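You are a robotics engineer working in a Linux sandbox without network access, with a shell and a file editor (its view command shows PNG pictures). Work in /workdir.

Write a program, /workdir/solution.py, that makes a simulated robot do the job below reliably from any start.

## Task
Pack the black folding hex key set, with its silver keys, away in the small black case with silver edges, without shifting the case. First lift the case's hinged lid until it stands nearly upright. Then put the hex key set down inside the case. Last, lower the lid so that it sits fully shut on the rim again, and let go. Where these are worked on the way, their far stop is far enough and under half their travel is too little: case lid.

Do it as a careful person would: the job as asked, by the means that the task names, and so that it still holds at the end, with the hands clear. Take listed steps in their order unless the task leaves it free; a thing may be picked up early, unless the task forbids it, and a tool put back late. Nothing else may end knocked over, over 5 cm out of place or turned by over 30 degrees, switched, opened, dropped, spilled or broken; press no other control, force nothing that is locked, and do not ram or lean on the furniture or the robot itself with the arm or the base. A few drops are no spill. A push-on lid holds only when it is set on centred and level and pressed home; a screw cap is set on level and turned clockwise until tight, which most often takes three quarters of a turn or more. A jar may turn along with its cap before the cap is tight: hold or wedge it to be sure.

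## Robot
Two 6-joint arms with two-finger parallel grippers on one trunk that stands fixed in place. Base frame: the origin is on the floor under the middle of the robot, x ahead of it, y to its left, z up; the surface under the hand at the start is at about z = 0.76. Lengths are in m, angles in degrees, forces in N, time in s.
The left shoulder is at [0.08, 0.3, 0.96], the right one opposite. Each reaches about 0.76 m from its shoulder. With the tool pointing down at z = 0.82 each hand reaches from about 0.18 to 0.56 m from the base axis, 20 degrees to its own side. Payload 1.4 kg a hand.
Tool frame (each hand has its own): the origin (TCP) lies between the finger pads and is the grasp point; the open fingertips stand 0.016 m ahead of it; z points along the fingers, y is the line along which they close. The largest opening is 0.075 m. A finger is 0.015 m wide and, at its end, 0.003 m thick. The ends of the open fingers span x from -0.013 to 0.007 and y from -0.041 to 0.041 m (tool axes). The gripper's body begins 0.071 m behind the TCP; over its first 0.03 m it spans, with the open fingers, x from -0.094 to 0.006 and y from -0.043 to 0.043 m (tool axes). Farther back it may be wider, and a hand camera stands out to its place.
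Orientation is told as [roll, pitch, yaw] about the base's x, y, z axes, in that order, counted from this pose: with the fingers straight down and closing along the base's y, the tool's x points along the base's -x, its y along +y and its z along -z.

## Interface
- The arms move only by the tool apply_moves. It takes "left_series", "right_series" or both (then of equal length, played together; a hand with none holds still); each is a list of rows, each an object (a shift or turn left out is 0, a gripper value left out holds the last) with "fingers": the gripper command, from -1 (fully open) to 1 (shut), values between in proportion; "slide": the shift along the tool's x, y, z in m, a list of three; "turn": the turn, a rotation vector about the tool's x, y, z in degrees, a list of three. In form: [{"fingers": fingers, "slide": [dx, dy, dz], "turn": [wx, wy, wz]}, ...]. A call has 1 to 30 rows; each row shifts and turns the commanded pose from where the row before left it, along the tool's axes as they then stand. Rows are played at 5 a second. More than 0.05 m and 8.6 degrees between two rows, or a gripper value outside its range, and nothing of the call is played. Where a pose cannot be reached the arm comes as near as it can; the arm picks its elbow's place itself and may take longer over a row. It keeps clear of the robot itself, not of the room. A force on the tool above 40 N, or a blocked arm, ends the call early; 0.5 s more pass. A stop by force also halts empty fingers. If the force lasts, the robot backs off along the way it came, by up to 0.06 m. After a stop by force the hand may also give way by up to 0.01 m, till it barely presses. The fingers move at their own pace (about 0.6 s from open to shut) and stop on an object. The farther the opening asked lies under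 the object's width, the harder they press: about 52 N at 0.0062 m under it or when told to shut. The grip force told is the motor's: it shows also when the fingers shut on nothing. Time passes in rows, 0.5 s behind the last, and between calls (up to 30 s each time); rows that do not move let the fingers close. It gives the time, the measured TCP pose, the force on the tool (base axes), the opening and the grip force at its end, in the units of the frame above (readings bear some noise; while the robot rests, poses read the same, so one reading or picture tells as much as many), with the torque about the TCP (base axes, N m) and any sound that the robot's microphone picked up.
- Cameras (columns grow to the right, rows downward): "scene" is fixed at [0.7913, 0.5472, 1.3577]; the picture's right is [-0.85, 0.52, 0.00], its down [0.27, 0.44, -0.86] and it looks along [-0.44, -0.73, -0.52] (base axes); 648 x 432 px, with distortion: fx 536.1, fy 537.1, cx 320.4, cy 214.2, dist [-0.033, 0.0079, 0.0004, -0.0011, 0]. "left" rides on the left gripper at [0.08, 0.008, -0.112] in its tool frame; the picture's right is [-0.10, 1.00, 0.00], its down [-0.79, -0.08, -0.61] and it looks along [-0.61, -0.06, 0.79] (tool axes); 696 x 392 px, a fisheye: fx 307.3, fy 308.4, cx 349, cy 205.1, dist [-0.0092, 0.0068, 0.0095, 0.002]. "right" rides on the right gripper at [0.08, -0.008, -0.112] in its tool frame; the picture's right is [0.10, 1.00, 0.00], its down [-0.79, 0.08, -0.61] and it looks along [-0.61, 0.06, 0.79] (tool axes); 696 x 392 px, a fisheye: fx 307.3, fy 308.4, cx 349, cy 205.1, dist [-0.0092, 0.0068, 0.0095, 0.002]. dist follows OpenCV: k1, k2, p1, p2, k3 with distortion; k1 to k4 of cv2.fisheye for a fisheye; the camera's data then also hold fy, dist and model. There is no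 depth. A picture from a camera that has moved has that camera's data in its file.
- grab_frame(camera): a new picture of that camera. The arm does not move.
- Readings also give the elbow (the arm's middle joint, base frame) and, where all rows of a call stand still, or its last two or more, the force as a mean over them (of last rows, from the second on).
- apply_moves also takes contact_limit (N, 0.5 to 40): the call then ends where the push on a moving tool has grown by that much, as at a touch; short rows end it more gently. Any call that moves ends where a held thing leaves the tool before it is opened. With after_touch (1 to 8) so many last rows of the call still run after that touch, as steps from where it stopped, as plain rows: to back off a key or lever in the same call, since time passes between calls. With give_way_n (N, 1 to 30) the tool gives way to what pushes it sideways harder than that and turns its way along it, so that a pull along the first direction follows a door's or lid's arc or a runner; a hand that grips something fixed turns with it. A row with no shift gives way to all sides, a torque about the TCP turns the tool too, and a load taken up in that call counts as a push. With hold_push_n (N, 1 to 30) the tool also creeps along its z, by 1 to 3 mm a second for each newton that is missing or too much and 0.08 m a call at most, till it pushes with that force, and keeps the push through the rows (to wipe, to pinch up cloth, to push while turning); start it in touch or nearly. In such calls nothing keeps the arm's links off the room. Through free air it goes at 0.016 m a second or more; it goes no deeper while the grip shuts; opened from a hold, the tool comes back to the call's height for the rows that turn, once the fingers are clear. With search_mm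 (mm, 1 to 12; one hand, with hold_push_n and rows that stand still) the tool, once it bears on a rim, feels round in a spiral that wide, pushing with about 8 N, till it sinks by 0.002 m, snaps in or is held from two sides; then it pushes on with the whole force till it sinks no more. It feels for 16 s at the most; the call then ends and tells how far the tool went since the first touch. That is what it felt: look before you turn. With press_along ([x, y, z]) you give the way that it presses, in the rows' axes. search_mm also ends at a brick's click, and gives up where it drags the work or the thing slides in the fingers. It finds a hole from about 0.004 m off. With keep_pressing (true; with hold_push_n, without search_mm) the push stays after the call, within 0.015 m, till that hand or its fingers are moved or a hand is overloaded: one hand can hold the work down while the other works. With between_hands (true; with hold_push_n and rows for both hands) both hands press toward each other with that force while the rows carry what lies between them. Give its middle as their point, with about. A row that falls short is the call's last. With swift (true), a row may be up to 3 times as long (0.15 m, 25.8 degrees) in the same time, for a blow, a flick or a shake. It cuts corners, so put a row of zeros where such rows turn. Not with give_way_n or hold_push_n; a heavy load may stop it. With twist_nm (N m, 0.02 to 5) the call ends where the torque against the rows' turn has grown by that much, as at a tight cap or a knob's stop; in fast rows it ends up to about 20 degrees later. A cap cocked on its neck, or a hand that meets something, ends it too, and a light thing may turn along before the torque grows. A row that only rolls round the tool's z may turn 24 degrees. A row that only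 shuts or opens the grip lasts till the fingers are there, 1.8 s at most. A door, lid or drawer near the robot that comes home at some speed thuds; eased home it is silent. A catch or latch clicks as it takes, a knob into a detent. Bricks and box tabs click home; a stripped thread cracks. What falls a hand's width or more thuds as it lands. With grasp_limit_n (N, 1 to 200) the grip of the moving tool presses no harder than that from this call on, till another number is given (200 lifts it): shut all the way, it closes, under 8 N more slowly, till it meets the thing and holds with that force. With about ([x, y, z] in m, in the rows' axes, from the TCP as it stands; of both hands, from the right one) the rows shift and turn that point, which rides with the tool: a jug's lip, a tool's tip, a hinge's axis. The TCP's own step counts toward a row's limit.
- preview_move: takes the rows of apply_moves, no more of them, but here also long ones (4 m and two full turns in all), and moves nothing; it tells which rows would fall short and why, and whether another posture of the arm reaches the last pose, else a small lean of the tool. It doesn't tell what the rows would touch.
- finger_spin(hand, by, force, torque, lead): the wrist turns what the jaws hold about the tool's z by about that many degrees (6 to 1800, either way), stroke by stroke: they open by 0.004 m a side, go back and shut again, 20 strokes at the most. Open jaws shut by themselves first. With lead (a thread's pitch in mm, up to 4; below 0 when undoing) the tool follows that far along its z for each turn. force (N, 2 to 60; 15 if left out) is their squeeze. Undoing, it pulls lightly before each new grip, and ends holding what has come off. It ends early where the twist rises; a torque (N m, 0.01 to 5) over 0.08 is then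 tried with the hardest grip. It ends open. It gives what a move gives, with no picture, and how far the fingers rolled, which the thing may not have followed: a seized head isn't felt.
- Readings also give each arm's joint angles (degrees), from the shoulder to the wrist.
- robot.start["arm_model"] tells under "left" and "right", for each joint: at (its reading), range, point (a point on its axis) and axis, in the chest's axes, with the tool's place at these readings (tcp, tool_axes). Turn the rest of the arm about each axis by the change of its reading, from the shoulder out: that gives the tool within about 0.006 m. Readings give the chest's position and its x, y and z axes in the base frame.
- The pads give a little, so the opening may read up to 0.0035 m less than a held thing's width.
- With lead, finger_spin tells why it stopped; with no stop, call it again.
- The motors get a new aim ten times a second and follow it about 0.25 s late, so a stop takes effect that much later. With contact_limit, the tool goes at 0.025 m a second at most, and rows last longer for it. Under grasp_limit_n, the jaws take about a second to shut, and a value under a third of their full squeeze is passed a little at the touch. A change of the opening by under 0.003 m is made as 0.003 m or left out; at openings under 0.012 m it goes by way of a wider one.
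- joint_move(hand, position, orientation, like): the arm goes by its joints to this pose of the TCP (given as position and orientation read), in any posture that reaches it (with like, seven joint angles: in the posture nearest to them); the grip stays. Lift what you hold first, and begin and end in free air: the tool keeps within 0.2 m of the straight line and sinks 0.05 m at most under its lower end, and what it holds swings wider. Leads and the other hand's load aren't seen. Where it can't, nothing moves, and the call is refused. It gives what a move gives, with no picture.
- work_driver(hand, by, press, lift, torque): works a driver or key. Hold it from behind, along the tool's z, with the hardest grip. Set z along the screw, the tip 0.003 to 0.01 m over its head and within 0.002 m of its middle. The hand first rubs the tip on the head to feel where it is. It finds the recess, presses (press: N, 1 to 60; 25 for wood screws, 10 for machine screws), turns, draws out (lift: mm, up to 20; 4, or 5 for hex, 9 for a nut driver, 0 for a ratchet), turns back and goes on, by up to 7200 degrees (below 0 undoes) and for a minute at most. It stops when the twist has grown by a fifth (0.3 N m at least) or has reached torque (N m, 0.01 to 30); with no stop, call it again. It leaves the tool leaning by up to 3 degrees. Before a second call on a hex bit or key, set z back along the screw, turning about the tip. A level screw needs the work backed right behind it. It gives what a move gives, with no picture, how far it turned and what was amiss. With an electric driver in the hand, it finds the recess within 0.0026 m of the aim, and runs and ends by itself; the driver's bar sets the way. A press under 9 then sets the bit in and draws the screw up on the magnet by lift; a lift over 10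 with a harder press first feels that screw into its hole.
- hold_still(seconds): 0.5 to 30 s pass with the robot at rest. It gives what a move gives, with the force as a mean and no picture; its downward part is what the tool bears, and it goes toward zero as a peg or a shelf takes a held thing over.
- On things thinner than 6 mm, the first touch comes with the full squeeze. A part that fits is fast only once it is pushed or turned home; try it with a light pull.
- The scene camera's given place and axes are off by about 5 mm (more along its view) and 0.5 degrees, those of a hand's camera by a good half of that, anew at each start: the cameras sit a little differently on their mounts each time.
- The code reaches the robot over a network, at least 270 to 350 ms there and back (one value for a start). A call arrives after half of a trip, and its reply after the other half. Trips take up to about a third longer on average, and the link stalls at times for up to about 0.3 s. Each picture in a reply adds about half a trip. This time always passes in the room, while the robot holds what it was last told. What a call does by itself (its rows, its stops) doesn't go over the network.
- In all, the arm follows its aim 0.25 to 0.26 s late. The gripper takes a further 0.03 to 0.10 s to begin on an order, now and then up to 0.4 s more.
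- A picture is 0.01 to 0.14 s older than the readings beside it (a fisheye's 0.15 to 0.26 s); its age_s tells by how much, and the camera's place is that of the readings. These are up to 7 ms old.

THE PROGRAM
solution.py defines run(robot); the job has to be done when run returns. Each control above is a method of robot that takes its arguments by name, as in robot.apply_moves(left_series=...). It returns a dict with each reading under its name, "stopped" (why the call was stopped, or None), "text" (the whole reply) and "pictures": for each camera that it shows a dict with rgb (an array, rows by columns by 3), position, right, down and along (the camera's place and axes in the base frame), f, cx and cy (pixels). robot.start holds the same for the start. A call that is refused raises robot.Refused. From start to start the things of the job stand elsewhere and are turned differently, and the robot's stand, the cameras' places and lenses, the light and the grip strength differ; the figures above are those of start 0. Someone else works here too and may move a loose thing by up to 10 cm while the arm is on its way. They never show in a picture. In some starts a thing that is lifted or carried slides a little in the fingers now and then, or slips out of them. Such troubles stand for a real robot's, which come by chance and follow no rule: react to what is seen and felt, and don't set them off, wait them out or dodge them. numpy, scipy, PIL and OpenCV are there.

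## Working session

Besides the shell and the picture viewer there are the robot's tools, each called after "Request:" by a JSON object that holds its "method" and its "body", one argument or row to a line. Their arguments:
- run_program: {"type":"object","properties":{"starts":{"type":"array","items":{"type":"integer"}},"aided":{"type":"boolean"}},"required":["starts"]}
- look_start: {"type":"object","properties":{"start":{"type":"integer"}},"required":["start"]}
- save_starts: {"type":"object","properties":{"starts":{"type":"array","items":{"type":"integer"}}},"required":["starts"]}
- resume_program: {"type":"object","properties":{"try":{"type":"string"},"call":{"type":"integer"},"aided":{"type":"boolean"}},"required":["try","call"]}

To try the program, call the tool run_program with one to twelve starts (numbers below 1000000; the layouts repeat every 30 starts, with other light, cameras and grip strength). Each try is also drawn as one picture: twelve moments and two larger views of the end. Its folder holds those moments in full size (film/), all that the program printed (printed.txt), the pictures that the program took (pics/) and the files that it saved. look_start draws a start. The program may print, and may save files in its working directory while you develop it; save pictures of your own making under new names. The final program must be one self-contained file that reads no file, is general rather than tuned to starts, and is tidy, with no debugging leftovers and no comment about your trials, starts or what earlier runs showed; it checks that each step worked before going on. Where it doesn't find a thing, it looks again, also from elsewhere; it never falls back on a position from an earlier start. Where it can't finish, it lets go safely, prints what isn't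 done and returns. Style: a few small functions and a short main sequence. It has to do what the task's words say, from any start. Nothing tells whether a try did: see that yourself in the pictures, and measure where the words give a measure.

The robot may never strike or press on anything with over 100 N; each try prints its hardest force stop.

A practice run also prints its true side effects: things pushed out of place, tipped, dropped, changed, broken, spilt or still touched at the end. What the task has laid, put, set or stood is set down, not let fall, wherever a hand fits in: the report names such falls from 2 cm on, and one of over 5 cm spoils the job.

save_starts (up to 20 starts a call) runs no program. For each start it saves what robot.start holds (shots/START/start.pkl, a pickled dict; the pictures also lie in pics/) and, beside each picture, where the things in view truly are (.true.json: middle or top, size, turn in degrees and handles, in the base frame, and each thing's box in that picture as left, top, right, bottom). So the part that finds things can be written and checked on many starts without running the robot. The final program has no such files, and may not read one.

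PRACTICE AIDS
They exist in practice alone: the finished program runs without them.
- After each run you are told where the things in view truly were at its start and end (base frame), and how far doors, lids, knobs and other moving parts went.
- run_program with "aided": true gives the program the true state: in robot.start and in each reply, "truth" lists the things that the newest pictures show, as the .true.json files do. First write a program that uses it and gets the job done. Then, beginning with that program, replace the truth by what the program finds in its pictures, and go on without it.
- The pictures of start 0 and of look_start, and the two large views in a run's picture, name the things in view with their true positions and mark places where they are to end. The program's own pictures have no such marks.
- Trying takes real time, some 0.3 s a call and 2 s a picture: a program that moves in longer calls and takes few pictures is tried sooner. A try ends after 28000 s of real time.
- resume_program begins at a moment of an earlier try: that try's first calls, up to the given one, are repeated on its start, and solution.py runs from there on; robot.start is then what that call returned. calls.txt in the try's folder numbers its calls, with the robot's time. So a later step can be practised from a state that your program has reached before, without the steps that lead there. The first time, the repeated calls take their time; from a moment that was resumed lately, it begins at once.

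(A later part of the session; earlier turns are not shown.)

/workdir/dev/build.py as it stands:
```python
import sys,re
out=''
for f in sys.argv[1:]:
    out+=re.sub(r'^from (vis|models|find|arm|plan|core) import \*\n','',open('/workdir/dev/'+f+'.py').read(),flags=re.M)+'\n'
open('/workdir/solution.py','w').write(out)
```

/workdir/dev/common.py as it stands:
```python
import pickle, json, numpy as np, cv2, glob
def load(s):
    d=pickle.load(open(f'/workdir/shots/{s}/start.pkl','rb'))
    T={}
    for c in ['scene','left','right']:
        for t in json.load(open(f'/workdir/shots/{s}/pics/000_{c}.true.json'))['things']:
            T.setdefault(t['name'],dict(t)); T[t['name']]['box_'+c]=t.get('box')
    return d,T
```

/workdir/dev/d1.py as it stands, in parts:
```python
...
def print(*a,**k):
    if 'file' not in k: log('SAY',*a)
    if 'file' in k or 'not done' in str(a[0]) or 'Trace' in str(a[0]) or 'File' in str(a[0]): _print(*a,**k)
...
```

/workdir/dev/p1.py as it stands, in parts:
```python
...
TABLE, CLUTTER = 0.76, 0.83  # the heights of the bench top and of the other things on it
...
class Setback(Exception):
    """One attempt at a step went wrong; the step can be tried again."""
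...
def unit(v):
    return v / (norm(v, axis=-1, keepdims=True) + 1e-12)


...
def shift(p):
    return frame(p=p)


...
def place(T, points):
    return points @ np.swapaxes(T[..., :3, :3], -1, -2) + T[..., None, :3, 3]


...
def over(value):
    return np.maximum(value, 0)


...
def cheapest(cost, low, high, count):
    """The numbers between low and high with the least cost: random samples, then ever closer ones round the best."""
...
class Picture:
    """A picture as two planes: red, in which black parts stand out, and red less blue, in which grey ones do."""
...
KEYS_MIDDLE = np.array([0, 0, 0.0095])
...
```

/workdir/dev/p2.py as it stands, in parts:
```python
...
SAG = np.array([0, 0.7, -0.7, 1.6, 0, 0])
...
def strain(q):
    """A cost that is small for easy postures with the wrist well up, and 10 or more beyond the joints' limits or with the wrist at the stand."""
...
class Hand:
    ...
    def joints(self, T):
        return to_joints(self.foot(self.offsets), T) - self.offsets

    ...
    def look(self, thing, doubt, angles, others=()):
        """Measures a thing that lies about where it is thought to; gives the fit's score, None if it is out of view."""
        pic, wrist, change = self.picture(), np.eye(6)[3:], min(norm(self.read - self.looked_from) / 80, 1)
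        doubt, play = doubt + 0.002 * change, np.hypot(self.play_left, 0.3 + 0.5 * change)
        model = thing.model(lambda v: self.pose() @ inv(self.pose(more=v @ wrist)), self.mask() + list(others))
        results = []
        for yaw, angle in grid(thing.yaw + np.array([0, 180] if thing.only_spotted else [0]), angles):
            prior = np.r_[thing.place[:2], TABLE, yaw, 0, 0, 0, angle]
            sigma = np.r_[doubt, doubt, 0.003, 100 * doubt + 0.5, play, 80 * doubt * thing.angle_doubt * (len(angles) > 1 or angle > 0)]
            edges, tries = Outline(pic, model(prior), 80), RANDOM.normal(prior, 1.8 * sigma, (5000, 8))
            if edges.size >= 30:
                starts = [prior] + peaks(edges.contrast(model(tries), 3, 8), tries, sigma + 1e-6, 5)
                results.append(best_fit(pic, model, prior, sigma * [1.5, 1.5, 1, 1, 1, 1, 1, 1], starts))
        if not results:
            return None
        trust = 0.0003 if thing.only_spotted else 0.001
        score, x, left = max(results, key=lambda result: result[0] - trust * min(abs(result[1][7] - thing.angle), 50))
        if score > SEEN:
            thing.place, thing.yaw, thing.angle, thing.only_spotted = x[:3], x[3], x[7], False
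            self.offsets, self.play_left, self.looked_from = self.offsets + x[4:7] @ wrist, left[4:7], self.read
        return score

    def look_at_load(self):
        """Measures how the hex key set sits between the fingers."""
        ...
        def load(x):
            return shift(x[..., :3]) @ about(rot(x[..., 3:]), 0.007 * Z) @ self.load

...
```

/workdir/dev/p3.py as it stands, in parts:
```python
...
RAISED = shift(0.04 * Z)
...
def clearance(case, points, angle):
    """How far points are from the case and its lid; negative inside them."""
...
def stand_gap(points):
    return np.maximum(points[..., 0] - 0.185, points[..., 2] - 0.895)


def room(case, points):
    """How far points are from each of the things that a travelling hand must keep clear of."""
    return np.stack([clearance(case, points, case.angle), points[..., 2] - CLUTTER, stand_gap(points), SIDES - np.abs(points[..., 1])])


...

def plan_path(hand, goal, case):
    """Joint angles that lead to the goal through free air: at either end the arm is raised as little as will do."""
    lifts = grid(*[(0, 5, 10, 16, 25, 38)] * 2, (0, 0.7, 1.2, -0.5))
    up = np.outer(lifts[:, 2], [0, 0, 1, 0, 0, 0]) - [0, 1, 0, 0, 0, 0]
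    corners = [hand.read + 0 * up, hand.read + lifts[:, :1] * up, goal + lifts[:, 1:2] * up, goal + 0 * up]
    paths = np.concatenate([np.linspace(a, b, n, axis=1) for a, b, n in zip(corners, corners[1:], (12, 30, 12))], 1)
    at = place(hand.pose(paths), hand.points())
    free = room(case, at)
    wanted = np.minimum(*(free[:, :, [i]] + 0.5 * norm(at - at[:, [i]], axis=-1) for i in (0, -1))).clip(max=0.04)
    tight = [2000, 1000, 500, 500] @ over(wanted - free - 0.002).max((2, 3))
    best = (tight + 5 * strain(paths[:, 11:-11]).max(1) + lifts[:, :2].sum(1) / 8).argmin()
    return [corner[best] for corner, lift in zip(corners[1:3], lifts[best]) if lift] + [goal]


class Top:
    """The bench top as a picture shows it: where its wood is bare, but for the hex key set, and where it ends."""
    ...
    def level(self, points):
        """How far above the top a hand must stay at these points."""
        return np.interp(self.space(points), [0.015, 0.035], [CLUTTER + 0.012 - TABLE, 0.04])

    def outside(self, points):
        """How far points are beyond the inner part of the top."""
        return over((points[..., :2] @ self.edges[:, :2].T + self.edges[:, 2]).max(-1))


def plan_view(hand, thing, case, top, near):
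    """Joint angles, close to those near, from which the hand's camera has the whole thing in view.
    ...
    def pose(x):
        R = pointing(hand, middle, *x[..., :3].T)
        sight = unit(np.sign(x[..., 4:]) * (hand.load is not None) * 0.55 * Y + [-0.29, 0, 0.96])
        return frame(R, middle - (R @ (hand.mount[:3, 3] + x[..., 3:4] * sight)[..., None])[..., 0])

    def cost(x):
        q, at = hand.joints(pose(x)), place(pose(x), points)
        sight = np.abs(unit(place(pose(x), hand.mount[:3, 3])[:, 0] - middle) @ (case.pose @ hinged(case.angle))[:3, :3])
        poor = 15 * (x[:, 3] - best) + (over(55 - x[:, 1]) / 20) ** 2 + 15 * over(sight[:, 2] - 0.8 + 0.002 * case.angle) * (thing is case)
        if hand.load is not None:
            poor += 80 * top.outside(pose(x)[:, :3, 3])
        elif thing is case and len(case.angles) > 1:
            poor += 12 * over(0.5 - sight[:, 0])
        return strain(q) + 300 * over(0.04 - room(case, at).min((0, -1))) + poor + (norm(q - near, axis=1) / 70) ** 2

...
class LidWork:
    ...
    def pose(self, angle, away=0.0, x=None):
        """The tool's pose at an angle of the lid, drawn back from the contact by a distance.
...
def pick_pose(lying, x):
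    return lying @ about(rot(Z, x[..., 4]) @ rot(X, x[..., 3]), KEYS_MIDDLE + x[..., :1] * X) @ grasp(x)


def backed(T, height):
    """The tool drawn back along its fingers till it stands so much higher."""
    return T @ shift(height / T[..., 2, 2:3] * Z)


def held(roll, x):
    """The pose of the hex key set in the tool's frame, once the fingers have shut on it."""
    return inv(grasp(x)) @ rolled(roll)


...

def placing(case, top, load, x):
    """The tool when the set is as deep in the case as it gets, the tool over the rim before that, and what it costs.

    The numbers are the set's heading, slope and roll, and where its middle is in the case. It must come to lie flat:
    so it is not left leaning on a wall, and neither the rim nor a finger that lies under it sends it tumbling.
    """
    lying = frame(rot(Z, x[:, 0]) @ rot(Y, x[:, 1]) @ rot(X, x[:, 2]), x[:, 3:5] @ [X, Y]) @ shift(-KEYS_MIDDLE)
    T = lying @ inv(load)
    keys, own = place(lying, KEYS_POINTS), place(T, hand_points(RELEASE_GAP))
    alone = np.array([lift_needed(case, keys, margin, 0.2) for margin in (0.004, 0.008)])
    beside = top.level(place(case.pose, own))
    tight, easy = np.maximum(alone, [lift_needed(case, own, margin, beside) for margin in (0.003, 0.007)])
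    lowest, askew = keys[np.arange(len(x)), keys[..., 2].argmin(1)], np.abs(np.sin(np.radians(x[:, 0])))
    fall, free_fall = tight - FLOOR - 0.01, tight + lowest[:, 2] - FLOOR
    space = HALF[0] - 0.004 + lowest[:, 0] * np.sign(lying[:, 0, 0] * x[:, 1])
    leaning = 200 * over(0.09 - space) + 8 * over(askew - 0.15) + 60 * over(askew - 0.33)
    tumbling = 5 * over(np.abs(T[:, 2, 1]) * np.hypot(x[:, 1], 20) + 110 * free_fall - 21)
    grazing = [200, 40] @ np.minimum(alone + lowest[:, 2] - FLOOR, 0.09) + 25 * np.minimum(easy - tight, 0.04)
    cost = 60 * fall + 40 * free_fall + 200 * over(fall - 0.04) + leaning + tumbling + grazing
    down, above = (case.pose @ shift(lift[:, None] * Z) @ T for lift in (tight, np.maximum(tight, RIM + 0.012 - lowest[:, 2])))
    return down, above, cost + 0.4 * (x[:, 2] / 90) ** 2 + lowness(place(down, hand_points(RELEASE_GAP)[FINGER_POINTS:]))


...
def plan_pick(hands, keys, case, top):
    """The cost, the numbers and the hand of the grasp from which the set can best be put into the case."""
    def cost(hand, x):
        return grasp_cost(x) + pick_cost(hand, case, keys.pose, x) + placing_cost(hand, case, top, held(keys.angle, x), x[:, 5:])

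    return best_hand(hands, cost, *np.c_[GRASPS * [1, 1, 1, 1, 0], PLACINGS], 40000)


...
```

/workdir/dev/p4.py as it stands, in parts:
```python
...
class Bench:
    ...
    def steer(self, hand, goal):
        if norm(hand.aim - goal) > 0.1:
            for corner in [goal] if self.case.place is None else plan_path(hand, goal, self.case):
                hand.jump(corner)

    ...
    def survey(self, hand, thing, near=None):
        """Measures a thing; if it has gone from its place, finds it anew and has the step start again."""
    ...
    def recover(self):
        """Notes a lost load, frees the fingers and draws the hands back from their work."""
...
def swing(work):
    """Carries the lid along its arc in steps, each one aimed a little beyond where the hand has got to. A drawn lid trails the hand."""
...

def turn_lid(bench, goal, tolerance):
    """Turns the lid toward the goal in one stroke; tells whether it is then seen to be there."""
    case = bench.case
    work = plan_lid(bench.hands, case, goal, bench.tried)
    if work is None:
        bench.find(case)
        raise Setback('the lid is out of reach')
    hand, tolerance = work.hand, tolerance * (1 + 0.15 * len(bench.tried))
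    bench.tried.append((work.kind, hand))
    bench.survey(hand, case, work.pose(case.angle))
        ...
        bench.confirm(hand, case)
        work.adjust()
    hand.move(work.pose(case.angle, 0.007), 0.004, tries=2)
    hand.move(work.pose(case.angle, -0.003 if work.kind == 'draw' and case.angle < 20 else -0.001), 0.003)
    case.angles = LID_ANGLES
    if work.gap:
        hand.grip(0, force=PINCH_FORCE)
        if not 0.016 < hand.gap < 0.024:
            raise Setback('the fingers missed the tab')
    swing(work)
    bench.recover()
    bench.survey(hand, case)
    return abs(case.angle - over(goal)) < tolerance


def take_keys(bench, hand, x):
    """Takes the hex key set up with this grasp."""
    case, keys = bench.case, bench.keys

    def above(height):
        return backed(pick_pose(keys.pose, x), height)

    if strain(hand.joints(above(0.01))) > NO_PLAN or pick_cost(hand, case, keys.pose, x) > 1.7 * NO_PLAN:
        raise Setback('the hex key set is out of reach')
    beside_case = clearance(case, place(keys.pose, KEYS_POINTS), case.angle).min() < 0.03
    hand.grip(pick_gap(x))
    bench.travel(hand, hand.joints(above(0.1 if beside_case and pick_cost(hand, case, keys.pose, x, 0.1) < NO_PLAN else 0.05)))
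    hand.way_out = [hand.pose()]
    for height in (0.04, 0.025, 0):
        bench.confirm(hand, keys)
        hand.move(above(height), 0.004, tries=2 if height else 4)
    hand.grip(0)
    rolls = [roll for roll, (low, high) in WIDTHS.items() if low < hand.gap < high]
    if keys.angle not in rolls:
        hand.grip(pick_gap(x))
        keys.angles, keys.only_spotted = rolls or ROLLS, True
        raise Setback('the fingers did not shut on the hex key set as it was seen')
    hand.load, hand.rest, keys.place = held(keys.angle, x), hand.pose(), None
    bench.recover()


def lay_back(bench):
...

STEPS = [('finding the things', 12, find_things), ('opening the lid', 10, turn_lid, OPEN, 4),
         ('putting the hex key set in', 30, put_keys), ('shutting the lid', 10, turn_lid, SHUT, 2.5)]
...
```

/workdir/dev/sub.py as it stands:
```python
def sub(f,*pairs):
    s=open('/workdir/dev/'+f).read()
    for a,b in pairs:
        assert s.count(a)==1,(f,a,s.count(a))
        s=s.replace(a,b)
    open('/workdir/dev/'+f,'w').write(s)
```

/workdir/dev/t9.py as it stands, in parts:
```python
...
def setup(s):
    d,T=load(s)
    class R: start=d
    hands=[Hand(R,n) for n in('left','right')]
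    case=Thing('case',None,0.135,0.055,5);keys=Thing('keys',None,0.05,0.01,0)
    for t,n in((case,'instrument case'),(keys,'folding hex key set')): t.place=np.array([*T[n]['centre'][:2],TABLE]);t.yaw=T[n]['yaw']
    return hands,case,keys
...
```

```bash
cd /workdir/dev; mkdir -p old/042 && cp p?.py old/042/; cat > e1.py <<'EOF'
from sub import sub
sub('p2.py',("""        trust = 0.0003 if thing.only_spotted else 0.001
        score, x, left = max(results, key=lambda result: result[0] - trust * min(abs(result[1][7] - thing.angle), 50))
""","""        trust = 0.0003 if thing.only_spotted else 0.001

        def merit(result):
            score, x, _ = result
            return score - trust * min(abs(x[7] - thing.angle), 50) - 0.2 * thing.size * (abs(x[3] - thing.yaw) > 90)

        score, x, left = max(results, key=merit)
"""))
sub('p3.py',("def plan_path(hand, goal, case):\n    \"\"\"Joint angles that lead to the goal through free air: at either end the arm is raised as little as will do.\"\"\"",
"def plan_path(hand, goal, case, top):\n    \"\"\"Joint angles that lead to the goal through free air: at either end the arm is raised as little as will do. A load stays over the top.\"\"\""),
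("""    best = (tight + 5 * strain(paths[:, 11:-11]).max(1) + lifts[:, :2].sum(1) / 8).argmin()
""","""    astray = 0 if hand.load is None else top.outside(place(hand.pose(paths) @ hand.load, KEYS_MIDDLE)[..., 0, :])
    best = (tight + 5 * strain(paths[:, 11:-11]).max(1) + lifts[:, :2].sum(1) / 8 + 60 * (np.max(astray, -1) + np.mean(astray, -1))).argmin()
"""),
("""        return over((points[..., :2] @ self.edges[:, :2].T + self.edges[:, 2]).max(-1))
""","""        return over((points[..., :2] @ self.edges[:, :2].T + self.edges[:, 2]).max(-1) + 0.03)
"""),
("""def placing(case, top, load, x):
""","""def plan_lift(hand, case, top):
    \"\"\"Where to lift the set that has just been grasped: away from what is near, and over the inner part of the top.\"\"\"
    now, points = hand.pose(), hand.points()

    def cost(x):
        way = shift(np.multiply.outer([0, 0.25, 0.6, 1], x)) @ now
        at = place(way, points)
        free = np.stack([clearance(case, at, case.angle), stand_gap(at), at[..., 2] - TABLE - top.level(at)]).min(-1)
        tight = [1500, 800, 300] @ over(np.minimum(free[:, :1], 0.02) - free).max(1) + 100 * over(0.03 - free[0, -1])
        return strain(hand.joints(way[-1])) + tight + 100 * top.outside(place(way[-1] @ hand.load, KEYS_MIDDLE)[:, 0]) + 20 * norm(x, axis=1)

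    return shift(cheapest(cost, [-0.07, -0.07, 0.05], [0.07, 0.07, 0.1], 1000)[1]) @ now


def placing(case, top, load, x):
"""))
sub('p4.py',("plan_path(hand, goal, self.case):","plan_path(hand, goal, self.case, self.top):"),
("""    hand.load, hand.rest, keys.place = held(keys.angle, x), hand.pose(), None
    bench.recover()
""","""    hand.load, hand.rest, keys.place = held(keys.angle, x), hand.pose(), None
    hand.way_out = [plan_lift(hand, case, bench.top)]
    bench.recover()
"""),
("""def turn_lid(bench, goal, tolerance):
""","""def doubt_side(work):
    \"\"\"A lid that has stayed shut may have been taken by its hinge side: the next look expects the case the other way round.\"\"\"
    if max(work.start, work.case.angle) < 5 < work.goal:
        work.case.yaw, work.case.only_spotted = work.case.yaw + 180, True


def turn_lid(bench, goal, tolerance):
"""),
("""            raise Setback('the fingers missed the tab')
    swing(work)
    bench.recover()
    bench.survey(hand, case)
""","""            doubt_side(work)
            raise Setback('the fingers missed the tab')
    swing(work)
    bench.recover()
    bench.survey(hand, case)
    doubt_side(work)
"""),
("('opening the lid', 10,","('opening the lid', 14,"))
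EOF
python3 e1.py; cat sub.py; cat sb.py | head -60; cat t76.py
```

```text
def sub(f,*pairs):
    s=open('/workdir/dev/'+f).read()
    for a,b in pairs:
        assert s.count(a)==1,(f,a,s.count(a))
        s=s.replace(a,b)
    open('/workdir/dev/'+f,'w').write(s)
# search bench: helpers
import sys,time,json,glob,re; sys.path.insert(0,'/workdir/dev')
code=''.join(open(f'/workdir/dev/p{i}.py').read() for i in(1,2,3,4))
for a in sys.argv[1:]:
    if '=>' in a: o,n=a.split('=>');assert o in code,o;code=code.replace(o,n)
exec(code)
from common import load
np.set_printoptions(suppress=True,linewidth=200,formatter={'float':lambda v:f'{v:.3g}' if abs(v)>=1 else f'{v:.2f}'})
def data(f):
    d=json.load(open(f[:-4]+'.json'));d['rgb']=cv2.imread(f)[:,:,::-1].copy();return d
def bench_for(s):
    d,T=load(s%30)
    class R: start=d
    b=Bench(R)
    for t,n in((b.case,'instrument case'),(b.keys,'folding hex key set')): t.place=np.array([*T[n]['centre'][:2],TABLE]);t.yaw=T[n]['yaw']
    return b
def drawn(pic,scene,size=400,text='',S=None):
    e=Outline(pic,scene);uv,normal=e.pixels(scene);off,clear=e.offsets(uv,normal,3)
    m=(uv.min(0)+uv.max(0))/2;S=min(size*0.7/np.ptp(uv,axis=0).max(),6)
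    M=np.array([[S,0,size/2-m[0]*S],[0,S,size/2-m[1]*S]])
    im=cv2.warpAffine(pic.data['rgb'][:,:,::-1].copy(),M,(size,size),flags=cv2.INTER_CUBIC);im=(255*(im/255.)**0.7).astype(np.uint8)
    for a,o,c in zip(uv*S+M[:,2],off,clear): cv2.circle(im,tuple(int(round(v)) for v in a),2,(0,255,0) if c>0.5 and abs(o)<1.2 else (255,0,0),-1)
    cv2.putText(im,text,(4,14),0,0.5,(255,255,0),1);return im
# clearances along the carry paths
import sys;sys.path.insert(0,'/workdir/dev')
from t9 import *
old={};exec(''.join(open(f'/workdir/dev/old/039/p{i}.py').read() for i in(1,2,3)),old)
for s in eval(sys.argv[1]):
    hands,case,keys=setup(s);case.angle=86
    for h in hands: h.offsets=SAG
    top=Top(Picture(load(s)[0]["pictures"]["scene"]),keys)
    c,x,h=plan_pick(hands,keys,case,top);T=pick_pose(keys.pose,x);out=f'{s:2} {h.name[0]} {c:4.1f} stand {stand_gap(place(backed(T,0.05),hand_points(0.05))).min()*1e3:3.0f}'
    down,above,_=placing(case,top,held(0,x),x[None,5:]);h.gap=0.05
    q0=plan_view(h,keys,case,top,h.joints(T));q1=h.joints(backed(T,0.05));h.load=held(0,x);h.gap=0.03;q2=plan_view(h,case,case,top,h.joints(above[0]));q3=h.joints(RAISED@above[0])
    for a,b,ld in((PARKED,q0,None),(q0,q1,None),(q1,q2,h.load),(q2,q3,h.load),(q3,PARKED,None)):
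        h.read=a;h.load=ld;out+=' |'
        for f in(old['plan_path'],plan_path):
            t=time.time();cs=[a]+f(h,b,case);t=time.time()-t;P=np.concatenate([np.linspace(u,v,40) for u,v in zip(cs,cs[1:])]);r=room(case,place(h.pose(P),h.points())).min(-1)
            mid=r[:,8:-8].min(1) if 0 else r.min(1);ends=np.minimum(r[:,0],r[:,-1])
            out+=' '+','.join(f'{m*1e3:.0f}' if m<min(e-0.002,0.03) else '.' for m,e in zip(mid,ends))+f'/{len(cs)-1}'
    print(out,f'{t:.1f}s',flush=True)
```

```bash
cd /workdir/dev; cat > e2.py <<'EOF'
from sub import sub
sub('p3.py',("""    astray = 0 if hand.load is None else top.outside(place(hand.pose(paths) @ hand.load, KEYS_MIDDLE)[..., 0, :])
    best = (tight + 5 * strain(paths[:, 11:-11]).max(1) + lifts[:, :2].sum(1) / 8 + 60 * (np.max(astray, -1) + np.mean(astray, -1))).argmin()
""","""    astray = 0 if hand.load is None else 150 * top.outside((hand.pose(paths) @ hand.load)[..., :3, 3]).mean(1)
    best = (tight + astray + 5 * strain(paths[:, 11:-11]).max(1) + lifts[:, :2].sum(1) / 8).argmin()
"""),
("top.outside(place(way[-1] @ hand.load, KEYS_MIDDLE)[:, 0])","top.outside((way[-1] @ hand.load)[:, :3, 3])"),
("unit(place(pose(x), hand.mount[:3, 3])[:, 0] - middle)","unit((pose(x) @ hand.mount)[:, :3, 3] - middle)"),
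("top.outside(pose(x)[:, :3, 3])","top.outside((pose(x) @ hand.load)[:, :3, 3])"))
EOF
python3 e2.py; cat t9.py | head -30; cat > t80.py <<'EOF'
# lift plans and how far outside the carry goes
import sys;sys.path.insert(0,'/workdir/dev')
from t9 import *
for s in eval(sys.argv[1]):
    hands,case,keys=setup(s);case.angle=86
    for h in hands: h.offsets=SAG
    top=Top(Picture(load(s)[0]["pictures"]["scene"]),keys)
    c,x,h=plan_pick(hands,keys,case,top);T=pick_pose(keys.pose,x)
    down,above,_=placing(case,top,held(0,x),x[None,5:]);h.gap=0.03;h.load=held(0,x);h.read=h.joints(T)
    t=time.time();L=plan_lift(h,case,top);t=time.time()-t
    o=lambda P:top.outside((P@h.load)[...,:3,3])*1e3
    out=f'{s:2} {h.name[0]} {c:4.1f} tilt {x[1]:3.0f} lift {((L-T)[:3,3]*1e3).round()} str {strain(h.joints(L)):.1f} clr {clearance(case,place(T,h.points()),86).min()*1e3:.0f}>{clearance(case,place(L,h.points()),86).min()*1e3:.0f} out {o(T):.0f}>{o(L):.0f} (old {o(backed(T,0.05)):.0f})'
    q1=h.joints(L);q2=plan_view(h,case,case,top,h.joints(above[0]));q3=h.joints(RAISED@above[0])
    for a,b in((q1,q2),(q2,q3)):
        h.read=a;cs=[a]+plan_path(h,b,case,top);P=np.concatenate([np.linspace(u,v,40) for u,v in zip(cs,cs[1:])]);r=room(case,place(h.pose(P),h.points())).min(-1)
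        mid=r.min(1);ends=np.minimum(r[:,0],r[:,-1])
        out+=' | '+','.join(f'{m*1e3:.0f}' if m<min(e-0.002,0.03) else '.' for m,e in zip(mid,ends))+f'/{len(cs)-1} out {o(h.pose(P)).max():.0f},{o(h.pose(b)):.0f} z {(h.pose(P)[:,2,3].max()-TABLE)*1e3:.0f}'
    print(out,flush=True)
EOF
export OMP_NUM_THREADS=1 OPENBLAS_NUM_THREADS=1; (python3 t80.py 'range(0,15)' > /tmp/a.txt 2>&1 & python3 t80.py 'range(15,30)' > /tmp/b.txt 2>&1; wait); cat /tmp/a.txt /tmp/b.txt
```

```text
import sys,time; sys.path.insert(0,'/workdir/dev')
exec(''.join(open(f'/workdir/dev/p{i}.py').read() for i in(1,2,3)))
from common import load
np.set_printoptions(suppress=True,linewidth=200,formatter={'float':lambda v:f'{v:.3g}' if abs(v)>=1 else f'{v:.2f}'})
def setup(s):
    d,T=load(s)
    class R: start=d
    hands=[Hand(R,n) for n in('left','right')]
    case=Thing('case',None,0.135,0.055,5);keys=Thing('keys',None,0.05,0.01,0)
    for t,n in((case,'instrument case'),(keys,'folding hex key set')): t.place=np.array([*T[n]['centre'][:2],TABLE]);t.yaw=T[n]['yaw']
    return hands,case,keys
if __name__=='__main__':
  for s in range(int(sys.argv[1]),int(sys.argv[2])):
    hands,case,keys=setup(s);out=f'{s:2d}';t=time.time()
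    for a,g in((0,OPEN),(84,SHUT)):
        case.angle=a
        try: w=plan_lid(hands,case,g);out+=f' |{w.kind} {w.hand.name[0]} {w.cost:.1f} {w.goal:.0f} {w.numbers[:4].round(1)}'
        except Setback: out+=' |NONE'
    print(out,f'{time.time()-t:.0f}s')
 0 r  7.6 tilt  43 lift [-0.00 -0.00 50] str 0.0 clr 30>30 out 0>0 (old 0) | .,.,.,./3 out 0,0 z 308 | .,.,.,./2 out 0,0 z 265
 1 r  6.5 tilt   4 lift [-8 -5 50] str 0.0 clr 23>31 out 0>0 (old 0) | .,.,.,./2 out 0,0 z 250 | .,.,.,./1 out 0,0 z 250
 2 r 14.1 tilt -19 lift [-14 -4 50] str 0.0 clr 16>31 out 0>0 (old 3) | .,.,.,./3 out 2,0 z 262 | .,.,.,./2 out 0,0 z 587
 3 r  3.9 tilt   9 lift [-0.00 -0.00 50] str 0.0 clr 46>59 out 0>0 (old 0) | .,.,.,./3 out 0,0 z 294 | .,.,.,./2 out 0,0 z 248
 4 l 13.8 tilt  11 lift [-16 -21 50] str 0.1 clr 68>81 out 2>0 (old 12) | .,.,.,./2 out 4,0 z 279 | .,.,.,./2 out 0,0 z 279
 5 r  5.2 tilt  -3 lift [70 16 50] str 0.0 clr 45>30 out 31>3 (old 26) | .,.,.,./2 out 21,0 z 454 | .,.,.,./1 out 0,0 z 225
 6 r  5.2 tilt -41 lift [0.00 -0.00 50] str 0.0 clr 68>68 out 0>0 (old 0) | .,.,.,./3 out 0,0 z 316 | .,.,.,./3 out 0,0 z 266
 7 l 11.2 tilt   6 lift [14 -15 50] str 0.0 clr 29>49 out 20>0 (old 24) | .,.,.,./2 out 0,0 z 190 | .,.,.,./2 out 0,0 z 257
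 8 l 39.5 tilt  42 lift [-0.00 -0.00 50] str 0.0 clr 84>85 out 0>0 (old 0) | .,.,.,./2 out 0,0 z 268 | .,.,.,./2 out 4,2 z 379
 9 l 54.9 tilt -40 lift [-16 7 50] str 0.0 clr 70>71 out 0>0 (old 0) | .,.,.,./1 out 0,0 z 142 | .,.,.,./2 out 0,0 z 383
10 r 16.8 tilt -33 lift [-3 1 50] str 0.0 clr 19>30 out 0>0 (old 27) | .,.,.,./3 out 3,0 z 269 | .,.,.,./1 out 0,0 z 244
11 l 13.7 tilt -33 lift [6 -6 50] str 0.0 clr 46>52 out 8>0 (old 37) | .,.,.,./1 out 0,0 z 169 | .,.,.,./3 out 0,0 z 226
12 r  4.5 tilt  -7 lift [0.00 0.00 50] str 0.0 clr 34>42 out 0>0 (old 0) | .,.,.,./1 out 0,0 z 233 | .,.,.,./1 out 0,0 z 233
13 l 11.3 tilt -35 lift [-0.00 0.00 50] str 0.0 clr 31>34 out 0>0 (old 0) | .,.,.,./2 out 0,0 z 405 | .,.,.,./1 out 0,0 z 181
14 l 11.5 tilt -42 lift [0.00 0.00 50] str 0.0 clr 80>81 out 0>0 (old 2) | .,.,.,./3 out 0,0 z 312 | .,.,.,./2 out 0,0 z 207
15 l 10.3 tilt -40 lift [0.00 0.00 50] str 0.0 clr 78>62 out 0>0 (old 0) | .,.,.,./1 out 0,0 z 231 | .,.,.,./2 out 37,0 z 529
16 l  8.3 tilt  -8 lift [-3 -3 50] str 0.0 clr 14>63 out 0>0 (old 0) | .,.,.,./2 out 0,0 z 257 | .,.,.,./2 out 7,0 z 257
17 l 18.0 tilt -37 lift [-11 -54 50] str 0.4 clr 48>55 out 17>0 (old 40) | .,.,.,./2 out 8,0 z 218 | .,.,.,./2 out 0,0 z 218
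18 r 13.2 tilt  34 lift [-5 -4 50] str 0.0 clr 20>30 out 0>0 (old 0) | .,.,29,./3 out 0,0 z 346 | .,.,.,./1 out 0,0 z 198
19 r  7.2 tilt  -7 lift [-61 -70 59] str 0.0 clr 12>61 out 16>10 (old 24) | .,.,.,./3 out 10,0 z 223 | .,.,.,./1 out 0,0 z 213
20 r 27.8 tilt -44 lift [0.00 -0.00 50] str 0.0 clr 69>59 out 0>0 (old 5) | .,.,.,./1 out 0,0 z 187 | .,.,.,./2 out 0,0 z 282
21 r  3.9 tilt  22 lift [5 -13 50] str 0.5 clr 95>85 out 13>0 (old 32) | .,.,.,./3 out 4,0 z 340 | .,.,.,./2 out 0,0 z 246
22 r  7.9 tilt  -8 lift [-16 28 50] str 0.0 clr 16>30 out 13>0 (old 9) | .,.,.,./2 out 0,0 z 264 | .,.,.,./1 out 0,0 z 264
23 l 49.3 tilt -38 lift [-14 5 50] str 0.0 clr 21>38 out 0>0 (old 0) | .,.,.,./3 out 0,0 z 202 | .,.,.,./2 out 0,0 z 511
24 l 11.9 tilt  37 lift [-10 2 50] str 0.0 clr 42>54 out 0>0 (old 0) | .,.,.,./3 out 9,0 z 341 | .,.,.,./3 out 106,0 z 229
25 l 32.6 tilt  35 lift [-10 11 50] str 0.0 clr 15>33 out 0>0 (old 0) | .,.,.,./2 out 0,0 z 424 | .,.,.,./2 out 0,0 z 358
26 r  9.8 tilt  18 lift [0.00 0.00 50] str 0.0 clr 31>34 out 0>0 (old 0) | .,.,10,./3 out 0,0 z 388 | .,.,.,./1 out 0,0 z 264
27 l 10.3 tilt  -8 lift [0.00 0.00 50] str 0.0 clr 67>67 out 0>0 (old 0) | .,.,.,./1 out 0,0 z 214 | .,.,.,./2 out 0,0 z 364
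28 l 60.6 tilt -45 lift [-19 -5 50] str 0.0 clr 62>50 out 0>0 (old 46) | .,.,.,./3 out 0,0 z 344 | .,.,.,./2 out 0,0 z 293
29 r  6.8 tilt  -8 lift [-8 -6 50] str 0.0 clr 60>60 out 0>0 (old 0) | .,.,.,./2 out 0,0 z 228 | .,.,.,./1 out 0,0 z 224
```

```bash
cd /workdir/dev; cat > t81.py <<'EOF'
import sys;sys.path.insert(0,'/workdir/dev')
from t9 import *
for s in eval(sys.argv[1]):
    hands,case,keys=setup(s);case.angle=86
    for h in hands: h.offsets=SAG
    top=Top(Picture(load(s)[0]["pictures"]["scene"]),keys)
    c,x,h=plan_pick(hands,keys,case,top);T=pick_pose(keys.pose,x)
    down,above,_=placing(case,top,held(0,x),x[None,5:]);h.gap=0.03;h.load=held(0,x);h.read=h.joints(T)
    L=plan_lift(h,case,top)
    q1=h.joints(L);q2=plan_view(h,case,case,top,h.joints(above[0]));q3=h.joints(RAISED@above[0])
    print(s,h.name,'case',case.place[:2],case.yaw,'keys',keys.place[:2])
    for a,b in((q1,q2),(q2,q3)):
        h.read=a;cs=[a]+plan_path(h,b,case,top)
        for q in cs: print('   ',q.round(),(h.pose(q)[:3,3]*1e3).round())
        print()
EOF
export OMP_NUM_THREADS=1 OPENBLAS_NUM_THREADS=1; (python3 t81.py '[2,5,13]' > /tmp/a.txt 2>&1 & python3 t81.py '[15,23,24]' > /tmp/b.txt 2>&1; wait); cat /tmp/a.txt /tmp/b.txt
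```

```text
2 right case [0.64 -0.07] 47.0 keys [0.44 -0.04]
    [33 41 68 36 -8 33] [465 -43 830]
    [33 36 72 36 -8 33] [457 -48 852]
    [25 33 44 56 22 -7] [491 -41 1.02e+03]
    [25 38 40 56 22 -7] [504 -36 997]

    [25 38 40 56 22 -7] [504 -36 997]
    [14 54 17 37 35 -12] [656 -67 1.04e+03]
    [14 59 19 37 35 -12] [655 -67 965]

5 right case [0.37 -0.17] 32.0 keys [0.27 -0.05]
    [42 50 58 71 1 7] [329 -49 829]
    [42 25 45 71 1 7] [375 -6 1.05e+03]
    [2 -1 89 57 2 -24] [379 -303 992]

    [2 -1 89 57 2 -24] [379 -303 992]
    [18 10 83 54 15 -16] [388 -163 967]

13 left case [0.59 -0.03] -30.0 keys [0.61 0.12]
    [-19 39 82 2 3 1] [571 134 829]
    [-19 34 82 2 3 1] [580 131 874]
    [-24 39 42 49 9 5] [564 107 983]

    [-24 39 42 49 9 5] [564 107 983]
    [-35 14 12 47 9 2] [433 71 1.41e+03]
    [-35 52 31 47 9 2] [551 -14 934]

15 left case [0.68 0.18] 177.0 keys [0.56 0.03]
    [-38 52 54 37 35 -55] [522 19 828]
    [-21 42 36 50 -7 -13] [569 77 991]

    [-21 42 36 50 -7 -13] [569 77 991]
    [-8 18 23 51 -9 -16] [535 194 1.29e+03]
    [-8 56 23 51 -9 -16] [639 179 935]

23 left case [0.73 0.08] 60.0 keys [0.65 0.17]
    [-15 62 35 37 28 -52] [661 193 832]
    [-15 52 47 37 28 -52] [629 201 859]
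    [-38 38 53 29 21 -18] [543 -15 964]
    [-38 54 34 29 21 -18] [591 -53 932]

    [-38 54 34 29 21 -18] [591 -53 932]
    [-38 29 21 29 21 -18] [546 -18 1.29e+03]
    [-30 72 21 -19 59 -9] [729 73 990]

24 left case [0.64 0.03] 175.0 keys [0.71 0.15]
    [-14 63 36 23 4 -11] [683 149 830]
    [-14 58 36 23 4 -11] [691 147 884]
    [-37 33 36 47 -1 -18] [499 -45 1.08e+03]
    [-37 43 36 47 -1 -18] [509 -52 986]

    [-37 43 36 47 -1 -18] [509 -52 986]
    [-23 39 37 45 -3 -32] [578 50 1.02e+03]
    [-23 55 26 45 -3 -32] [611 36 936]
```

```bash
cd /workdir/dev; cat > e3.py <<'EOF'
from sub import sub
sub('p3.py',("""    astray = 0 if hand.load is None else 150 * top.outside((hand.pose(paths) @ hand.load)[..., :3, 3]).mean(1)
    best = (tight + astray + 5""","""    astray = 0 if hand.load is None else 150 * top.outside(at[:, :, -1]).mean(1) + 50 * at[:, :, -1, 2].max(1)
    best = (tight + astray + 5"""),("A load stays over the top.","A load stays low over the top."))
EOF
python3 e3.py; export OMP_NUM_THREADS=1 OPENBLAS_NUM_THREADS=1; (python3 t80.py 'range(0,15)' > /tmp/a.txt 2>&1 & python3 t80.py 'range(15,30)' > /tmp/b.txt 2>&1; wait); cat /tmp/a.txt /tmp/b.txt | cut -c1-10,60-
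```

```text
 0 r  7.6 out 0>0 (old 0) | .,.,.,./2 out 0,0 z 265 | .,.,.,./2 out 0,0 z 265
 1 r  6.5 0 (old 0) | .,.,.,./2 out 0,0 z 250 | .,.,.,./1 out 0,0 z 250
 2 r 14.1 >0 (old 3) | .,.,.,./2 out 4,0 z 240 | .,.,.,./2 out 0,0 z 315
 3 r  3.9 out 0>0 (old 0) | .,.,.,./2 out 0,0 z 248 | .,.,.,./2 out 0,0 z 248
 4 l 13.8 2>0 (old 12) | .,.,.,./2 out 15,0 z 279 | .,.,.,./2 out 0,0 z 279
 5 r  5.2 >3 (old 26) | .,.,.,./3 out 14,0 z 354 | .,.,.,./1 out 0,0 z 225
 6 r  5.2 ut 0>0 (old 0) | .,.,.,./2 out 0,0 z 263 | .,.,.,./3 out 0,0 z 266
 7 l 11.2 0>0 (old 24) | .,.,.,./2 out 0,0 z 190 | .,.,.,./3 out 3,0 z 243
 8 l 39.5 out 0>0 (old 0) | .,.,.,./2 out 0,0 z 268 | .,.,.,./2 out 18,2 z 268
 9 l 54.9 0 (old 0) | .,.,.,./1 out 0,0 z 142 | .,.,.,./3 out 0,0 z 292
10 r 16.8  (old 27) | .,.,.,./3 out 3,0 z 269 | .,.,.,./1 out 0,0 z 244
11 l 13.7  (old 37) | .,.,.,./1 out 0,0 z 169 | .,.,.,./3 out 0,0 z 226
12 r  4.5 t 0>0 (old 0) | .,.,.,./1 out 0,0 z 233 | .,.,.,./1 out 0,0 z 233
13 l 11.3 ut 0>0 (old 0) | .,.,.,./2 out 0,0 z 281 | .,.,.,./1 out 0,0 z 181
14 l 11.5 t 0>0 (old 2) | .,.,.,./2 out 24,0 z 207 | .,.,.,./2 out 0,0 z 207
15 l 10.3 t 0>0 (old 0) | .,.,.,./1 out 0,0 z 231 | .,.,.,./2 out 0,0 z 231
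16 l  8.3 0 (old 0) | .,.,.,./2 out 0,0 z 257 | .,.,.,./2 out 7,0 z 257
17 l 18.0 17>0 (old 40) | .,.,.,./2 out 0,0 z 218 | .,.,.,./2 out 0,0 z 218
18 r 13.2 0 (old 0) | .,.,.,./3 out 0,0 z 234 | .,.,.,./1 out 0,0 z 198
19 r  7.2 16>10 (old 24) | .,.,.,./2 out 16,0 z 179 | .,.,.,./1 out 0,0 z 213
20 r 27.8 ut 0>0 (old 5) | .,.,.,./1 out 0,0 z 187 | .,.,.,./3 out 0,0 z 236
21 r  3.9 >0 (old 32) | .,.,.,./3 out 2,0 z 277 | .,.,.,./2 out 0,0 z 246
22 r  7.9 3>0 (old 9) | .,.,.,./2 out 0,0 z 264 | .,.,.,./1 out 0,0 z 264
23 l 49.3 0 (old 0) | .,.,.,./3 out 28,0 z 188 | .,.,.,./2 out 0,0 z 385
24 l 11.9 0 (old 0) | .,.,.,./3 out 10,0 z 237 | .,.,.,./3 out 106,0 z 229
25 l 32.6 >0 (old 0) | .,.,.,./3 out 89,0 z 251 | .,.,.,./1 out 0,0 z 219
26 r  9.8 t 0>0 (old 0) | .,.,10,./3 out 0,0 z 388 | .,.,.,./1 out 0,0 z 264
27 l 10.3 t 0>0 (old 0) | .,.,.,./1 out 0,0 z 214 | .,.,.,./3 out 0,0 z 272
28 l 60.6 >0 (old 46) | .,.,.,./3 out 10,0 z 307 | .,.,.,./3 out 0,0 z 252
29 r  6.8 0 (old 0) | .,.,.,./2 out 0,0 z 228 | .,.,.,./1 out 0,0 z 224
```

```bash
cd /workdir/dev; sed -i 's/^        print()$/        P=np.concatenate([np.linspace(u,v,20) for u,v in zip(cs,cs[1:])]);at=(h.pose(P)@h.load)[:,:3,3];o=top.outside(at);print("   worst",o.max(),at[o.argmax()],top.outside(case.place))/' t81.py; sed -i "s/^    for a,b in((q1,q2),(q2,q3)):/    print(top.CELLS[top.outside(top.CELLS)==0].min(0),top.CELLS[top.outside(top.CELLS)==0].max(0))\n&/" t81.py; export OMP_NUM_THREADS=1 OPENBLAS_NUM_THREADS=1; (python3 t81.py '[24,24,24]' > /tmp/a.txt 2>&1 & python3 t81.py '[25,25,26]' > /tmp/b.txt 2>&1; wait); cat /tmp/a.txt /tmp/b.txt
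```

```text
24 left case [0.64 0.03] 175.0 keys [0.71 0.15]
[0.24 -0.37 0.76] [0.76 0.18 0.76]
    [-13 62 36 28 1 -12] [669 151 831]
    [-13 37 53 28 1 -12] [627 161 969]
    [-37 39 39 47 0.00 -17] [497 -46 1.01e+03]
    [-37 44 35 47 0.00 -17] [507 -54 982]
   worst 0.008099541618518807 [0.66 0.16 0.95] 0.0
    [-37 44 35 47 0.00 -17] [507 -54 982]
    [-24 48 25 54 0.00 -26] [579 45 991]
    [-24 58 18 54 0.00 -26] [597 37 936]
   worst 0.0 [0.54 -0.07 0.96] 0.0
24 left case [0.64 0.03] 175.0 keys [0.71 0.15]
[0.24 -0.37 0.76] [0.76 0.18 0.76]
    [-13 62 37 25 -0.00 -13] [673 150 832]
    [-13 37 54 25 -0.00 -13] [631 160 970]
    [-37 38 41 47 0.00 -16] [495 -45 1.01e+03]
    [-37 43 37 47 0.00 -16] [505 -53 981]
   worst 0.003012500154952441 [0.67 0.15 0.95] 0.0
    [-37 43 37 47 0.00 -16] [505 -53 981]
    [-37 38 41 47 0.00 -16] [495 -45 1.01e+03]
    [-24 42 38 44 -1 -27] [576 44 989]
    [-24 52 31 44 -1 -27] [595 35 935]
   worst 0.0 [0.53 -0.07 0.96] 0.0
24 left case [0.64 0.03] 175.0 keys [0.71 0.15]
[0.24 -0.37 0.76] [0.76 0.18 0.76]
    [-14 63 36 23 4 -11] [683 149 830]
    [-14 47 36 23 4 -11] [694 146 1e+03]
    [-37 43 36 47 -1 -18] [509 -52 986]
   worst 0.010521441133406001 [0.72 0.14 0.96] 0.0
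    [-37 43 36 47 -1 -18] [509 -52 986]
    [-23 45 33 45 -3 -32] [592 44 992]
    [-23 55 26 45 -3 -32] [611 36 936]
   worst 0.0 [0.53 -0.06 0.96] 0.0
25 right case [0.65 0.03] 89.0 keys [0.50 -0.04]
[0.22 -0.37 0.76] [0.76 0.30 0.76]
    [32 42 72 15 -2 -3] [521 -24 830]
    [32 17 89 15 -2 -3] [471 -56 934]
    [7 47 44 35 25 -1] [624 -165 929]
    [7 52 41 35 25 -1] [633 -164 902]
   worst 0.0 [0.50 -0.04 0.81] 0.0
    [7 52 41 35 25 -1] [633 -164 902]
    [7 47 38 35 25 -1] [643 -163 967]
    [18 58 25 1 58 -21] [653 31 1.06e+03]
    [18 63 27 1 58 -21] [655 32 981]
   worst 0.0 [0.60 -0.17 0.88] 0.0
25 right case [0.65 0.03] 89.0 keys [0.50 -0.04]
[0.22 -0.37 0.76] [0.76 0.30 0.76]
    [30 40 76 11 4 -1] [518 -29 830]
    [30 15 93 11 4 -1] [466 -58 931]
    [8 47 40 40 21 -3] [624 -161 941]
    [8 52 36 40 21 -3] [634 -160 914]
   worst 0.0 [0.49 -0.05 0.81] 0.0
    [8 52 36 40 21 -3] [634 -160 914]
    [8 47 34 40 21 -3] [643 -158 979]
    [18 60 21 7 58 -20] [651 30 1.05e+03]
    [18 65 23 7 58 -20] [653 31 978]
   worst 0.0 [0.60 -0.17 0.89] 0.0
26 right case [0.51 -0.10] 162.0 keys [0.36 -0.17]
[0.22 -0.37 0.76] [0.76 0.00 0.76]
    [23 8 120 11 3 -19] [364 -178 831]
    [23 -14 102 69 -23 20] [270 -270 991]
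    [23 24 56 69 -23 20] [453 -193 1.01e+03]
   worst 0.0 [0.36 -0.19 0.81] 0.0
    [23 24 56 69 -23 20] [453 -193 1.01e+03]
    [32 42 34 66 -34 40] [525 -98 988]
    [32 47 37 66 -34 40] [519 -102 934]
   worst 0.0 [0.44 -0.20 0.99] 0.0
```

```bash
cd /workdir; python3 dev/build.py p1 p2 p3 p4 d1; python3 -c "import ast;ast.parse(open('solution.py').read())"
```

```text
(no output)
```

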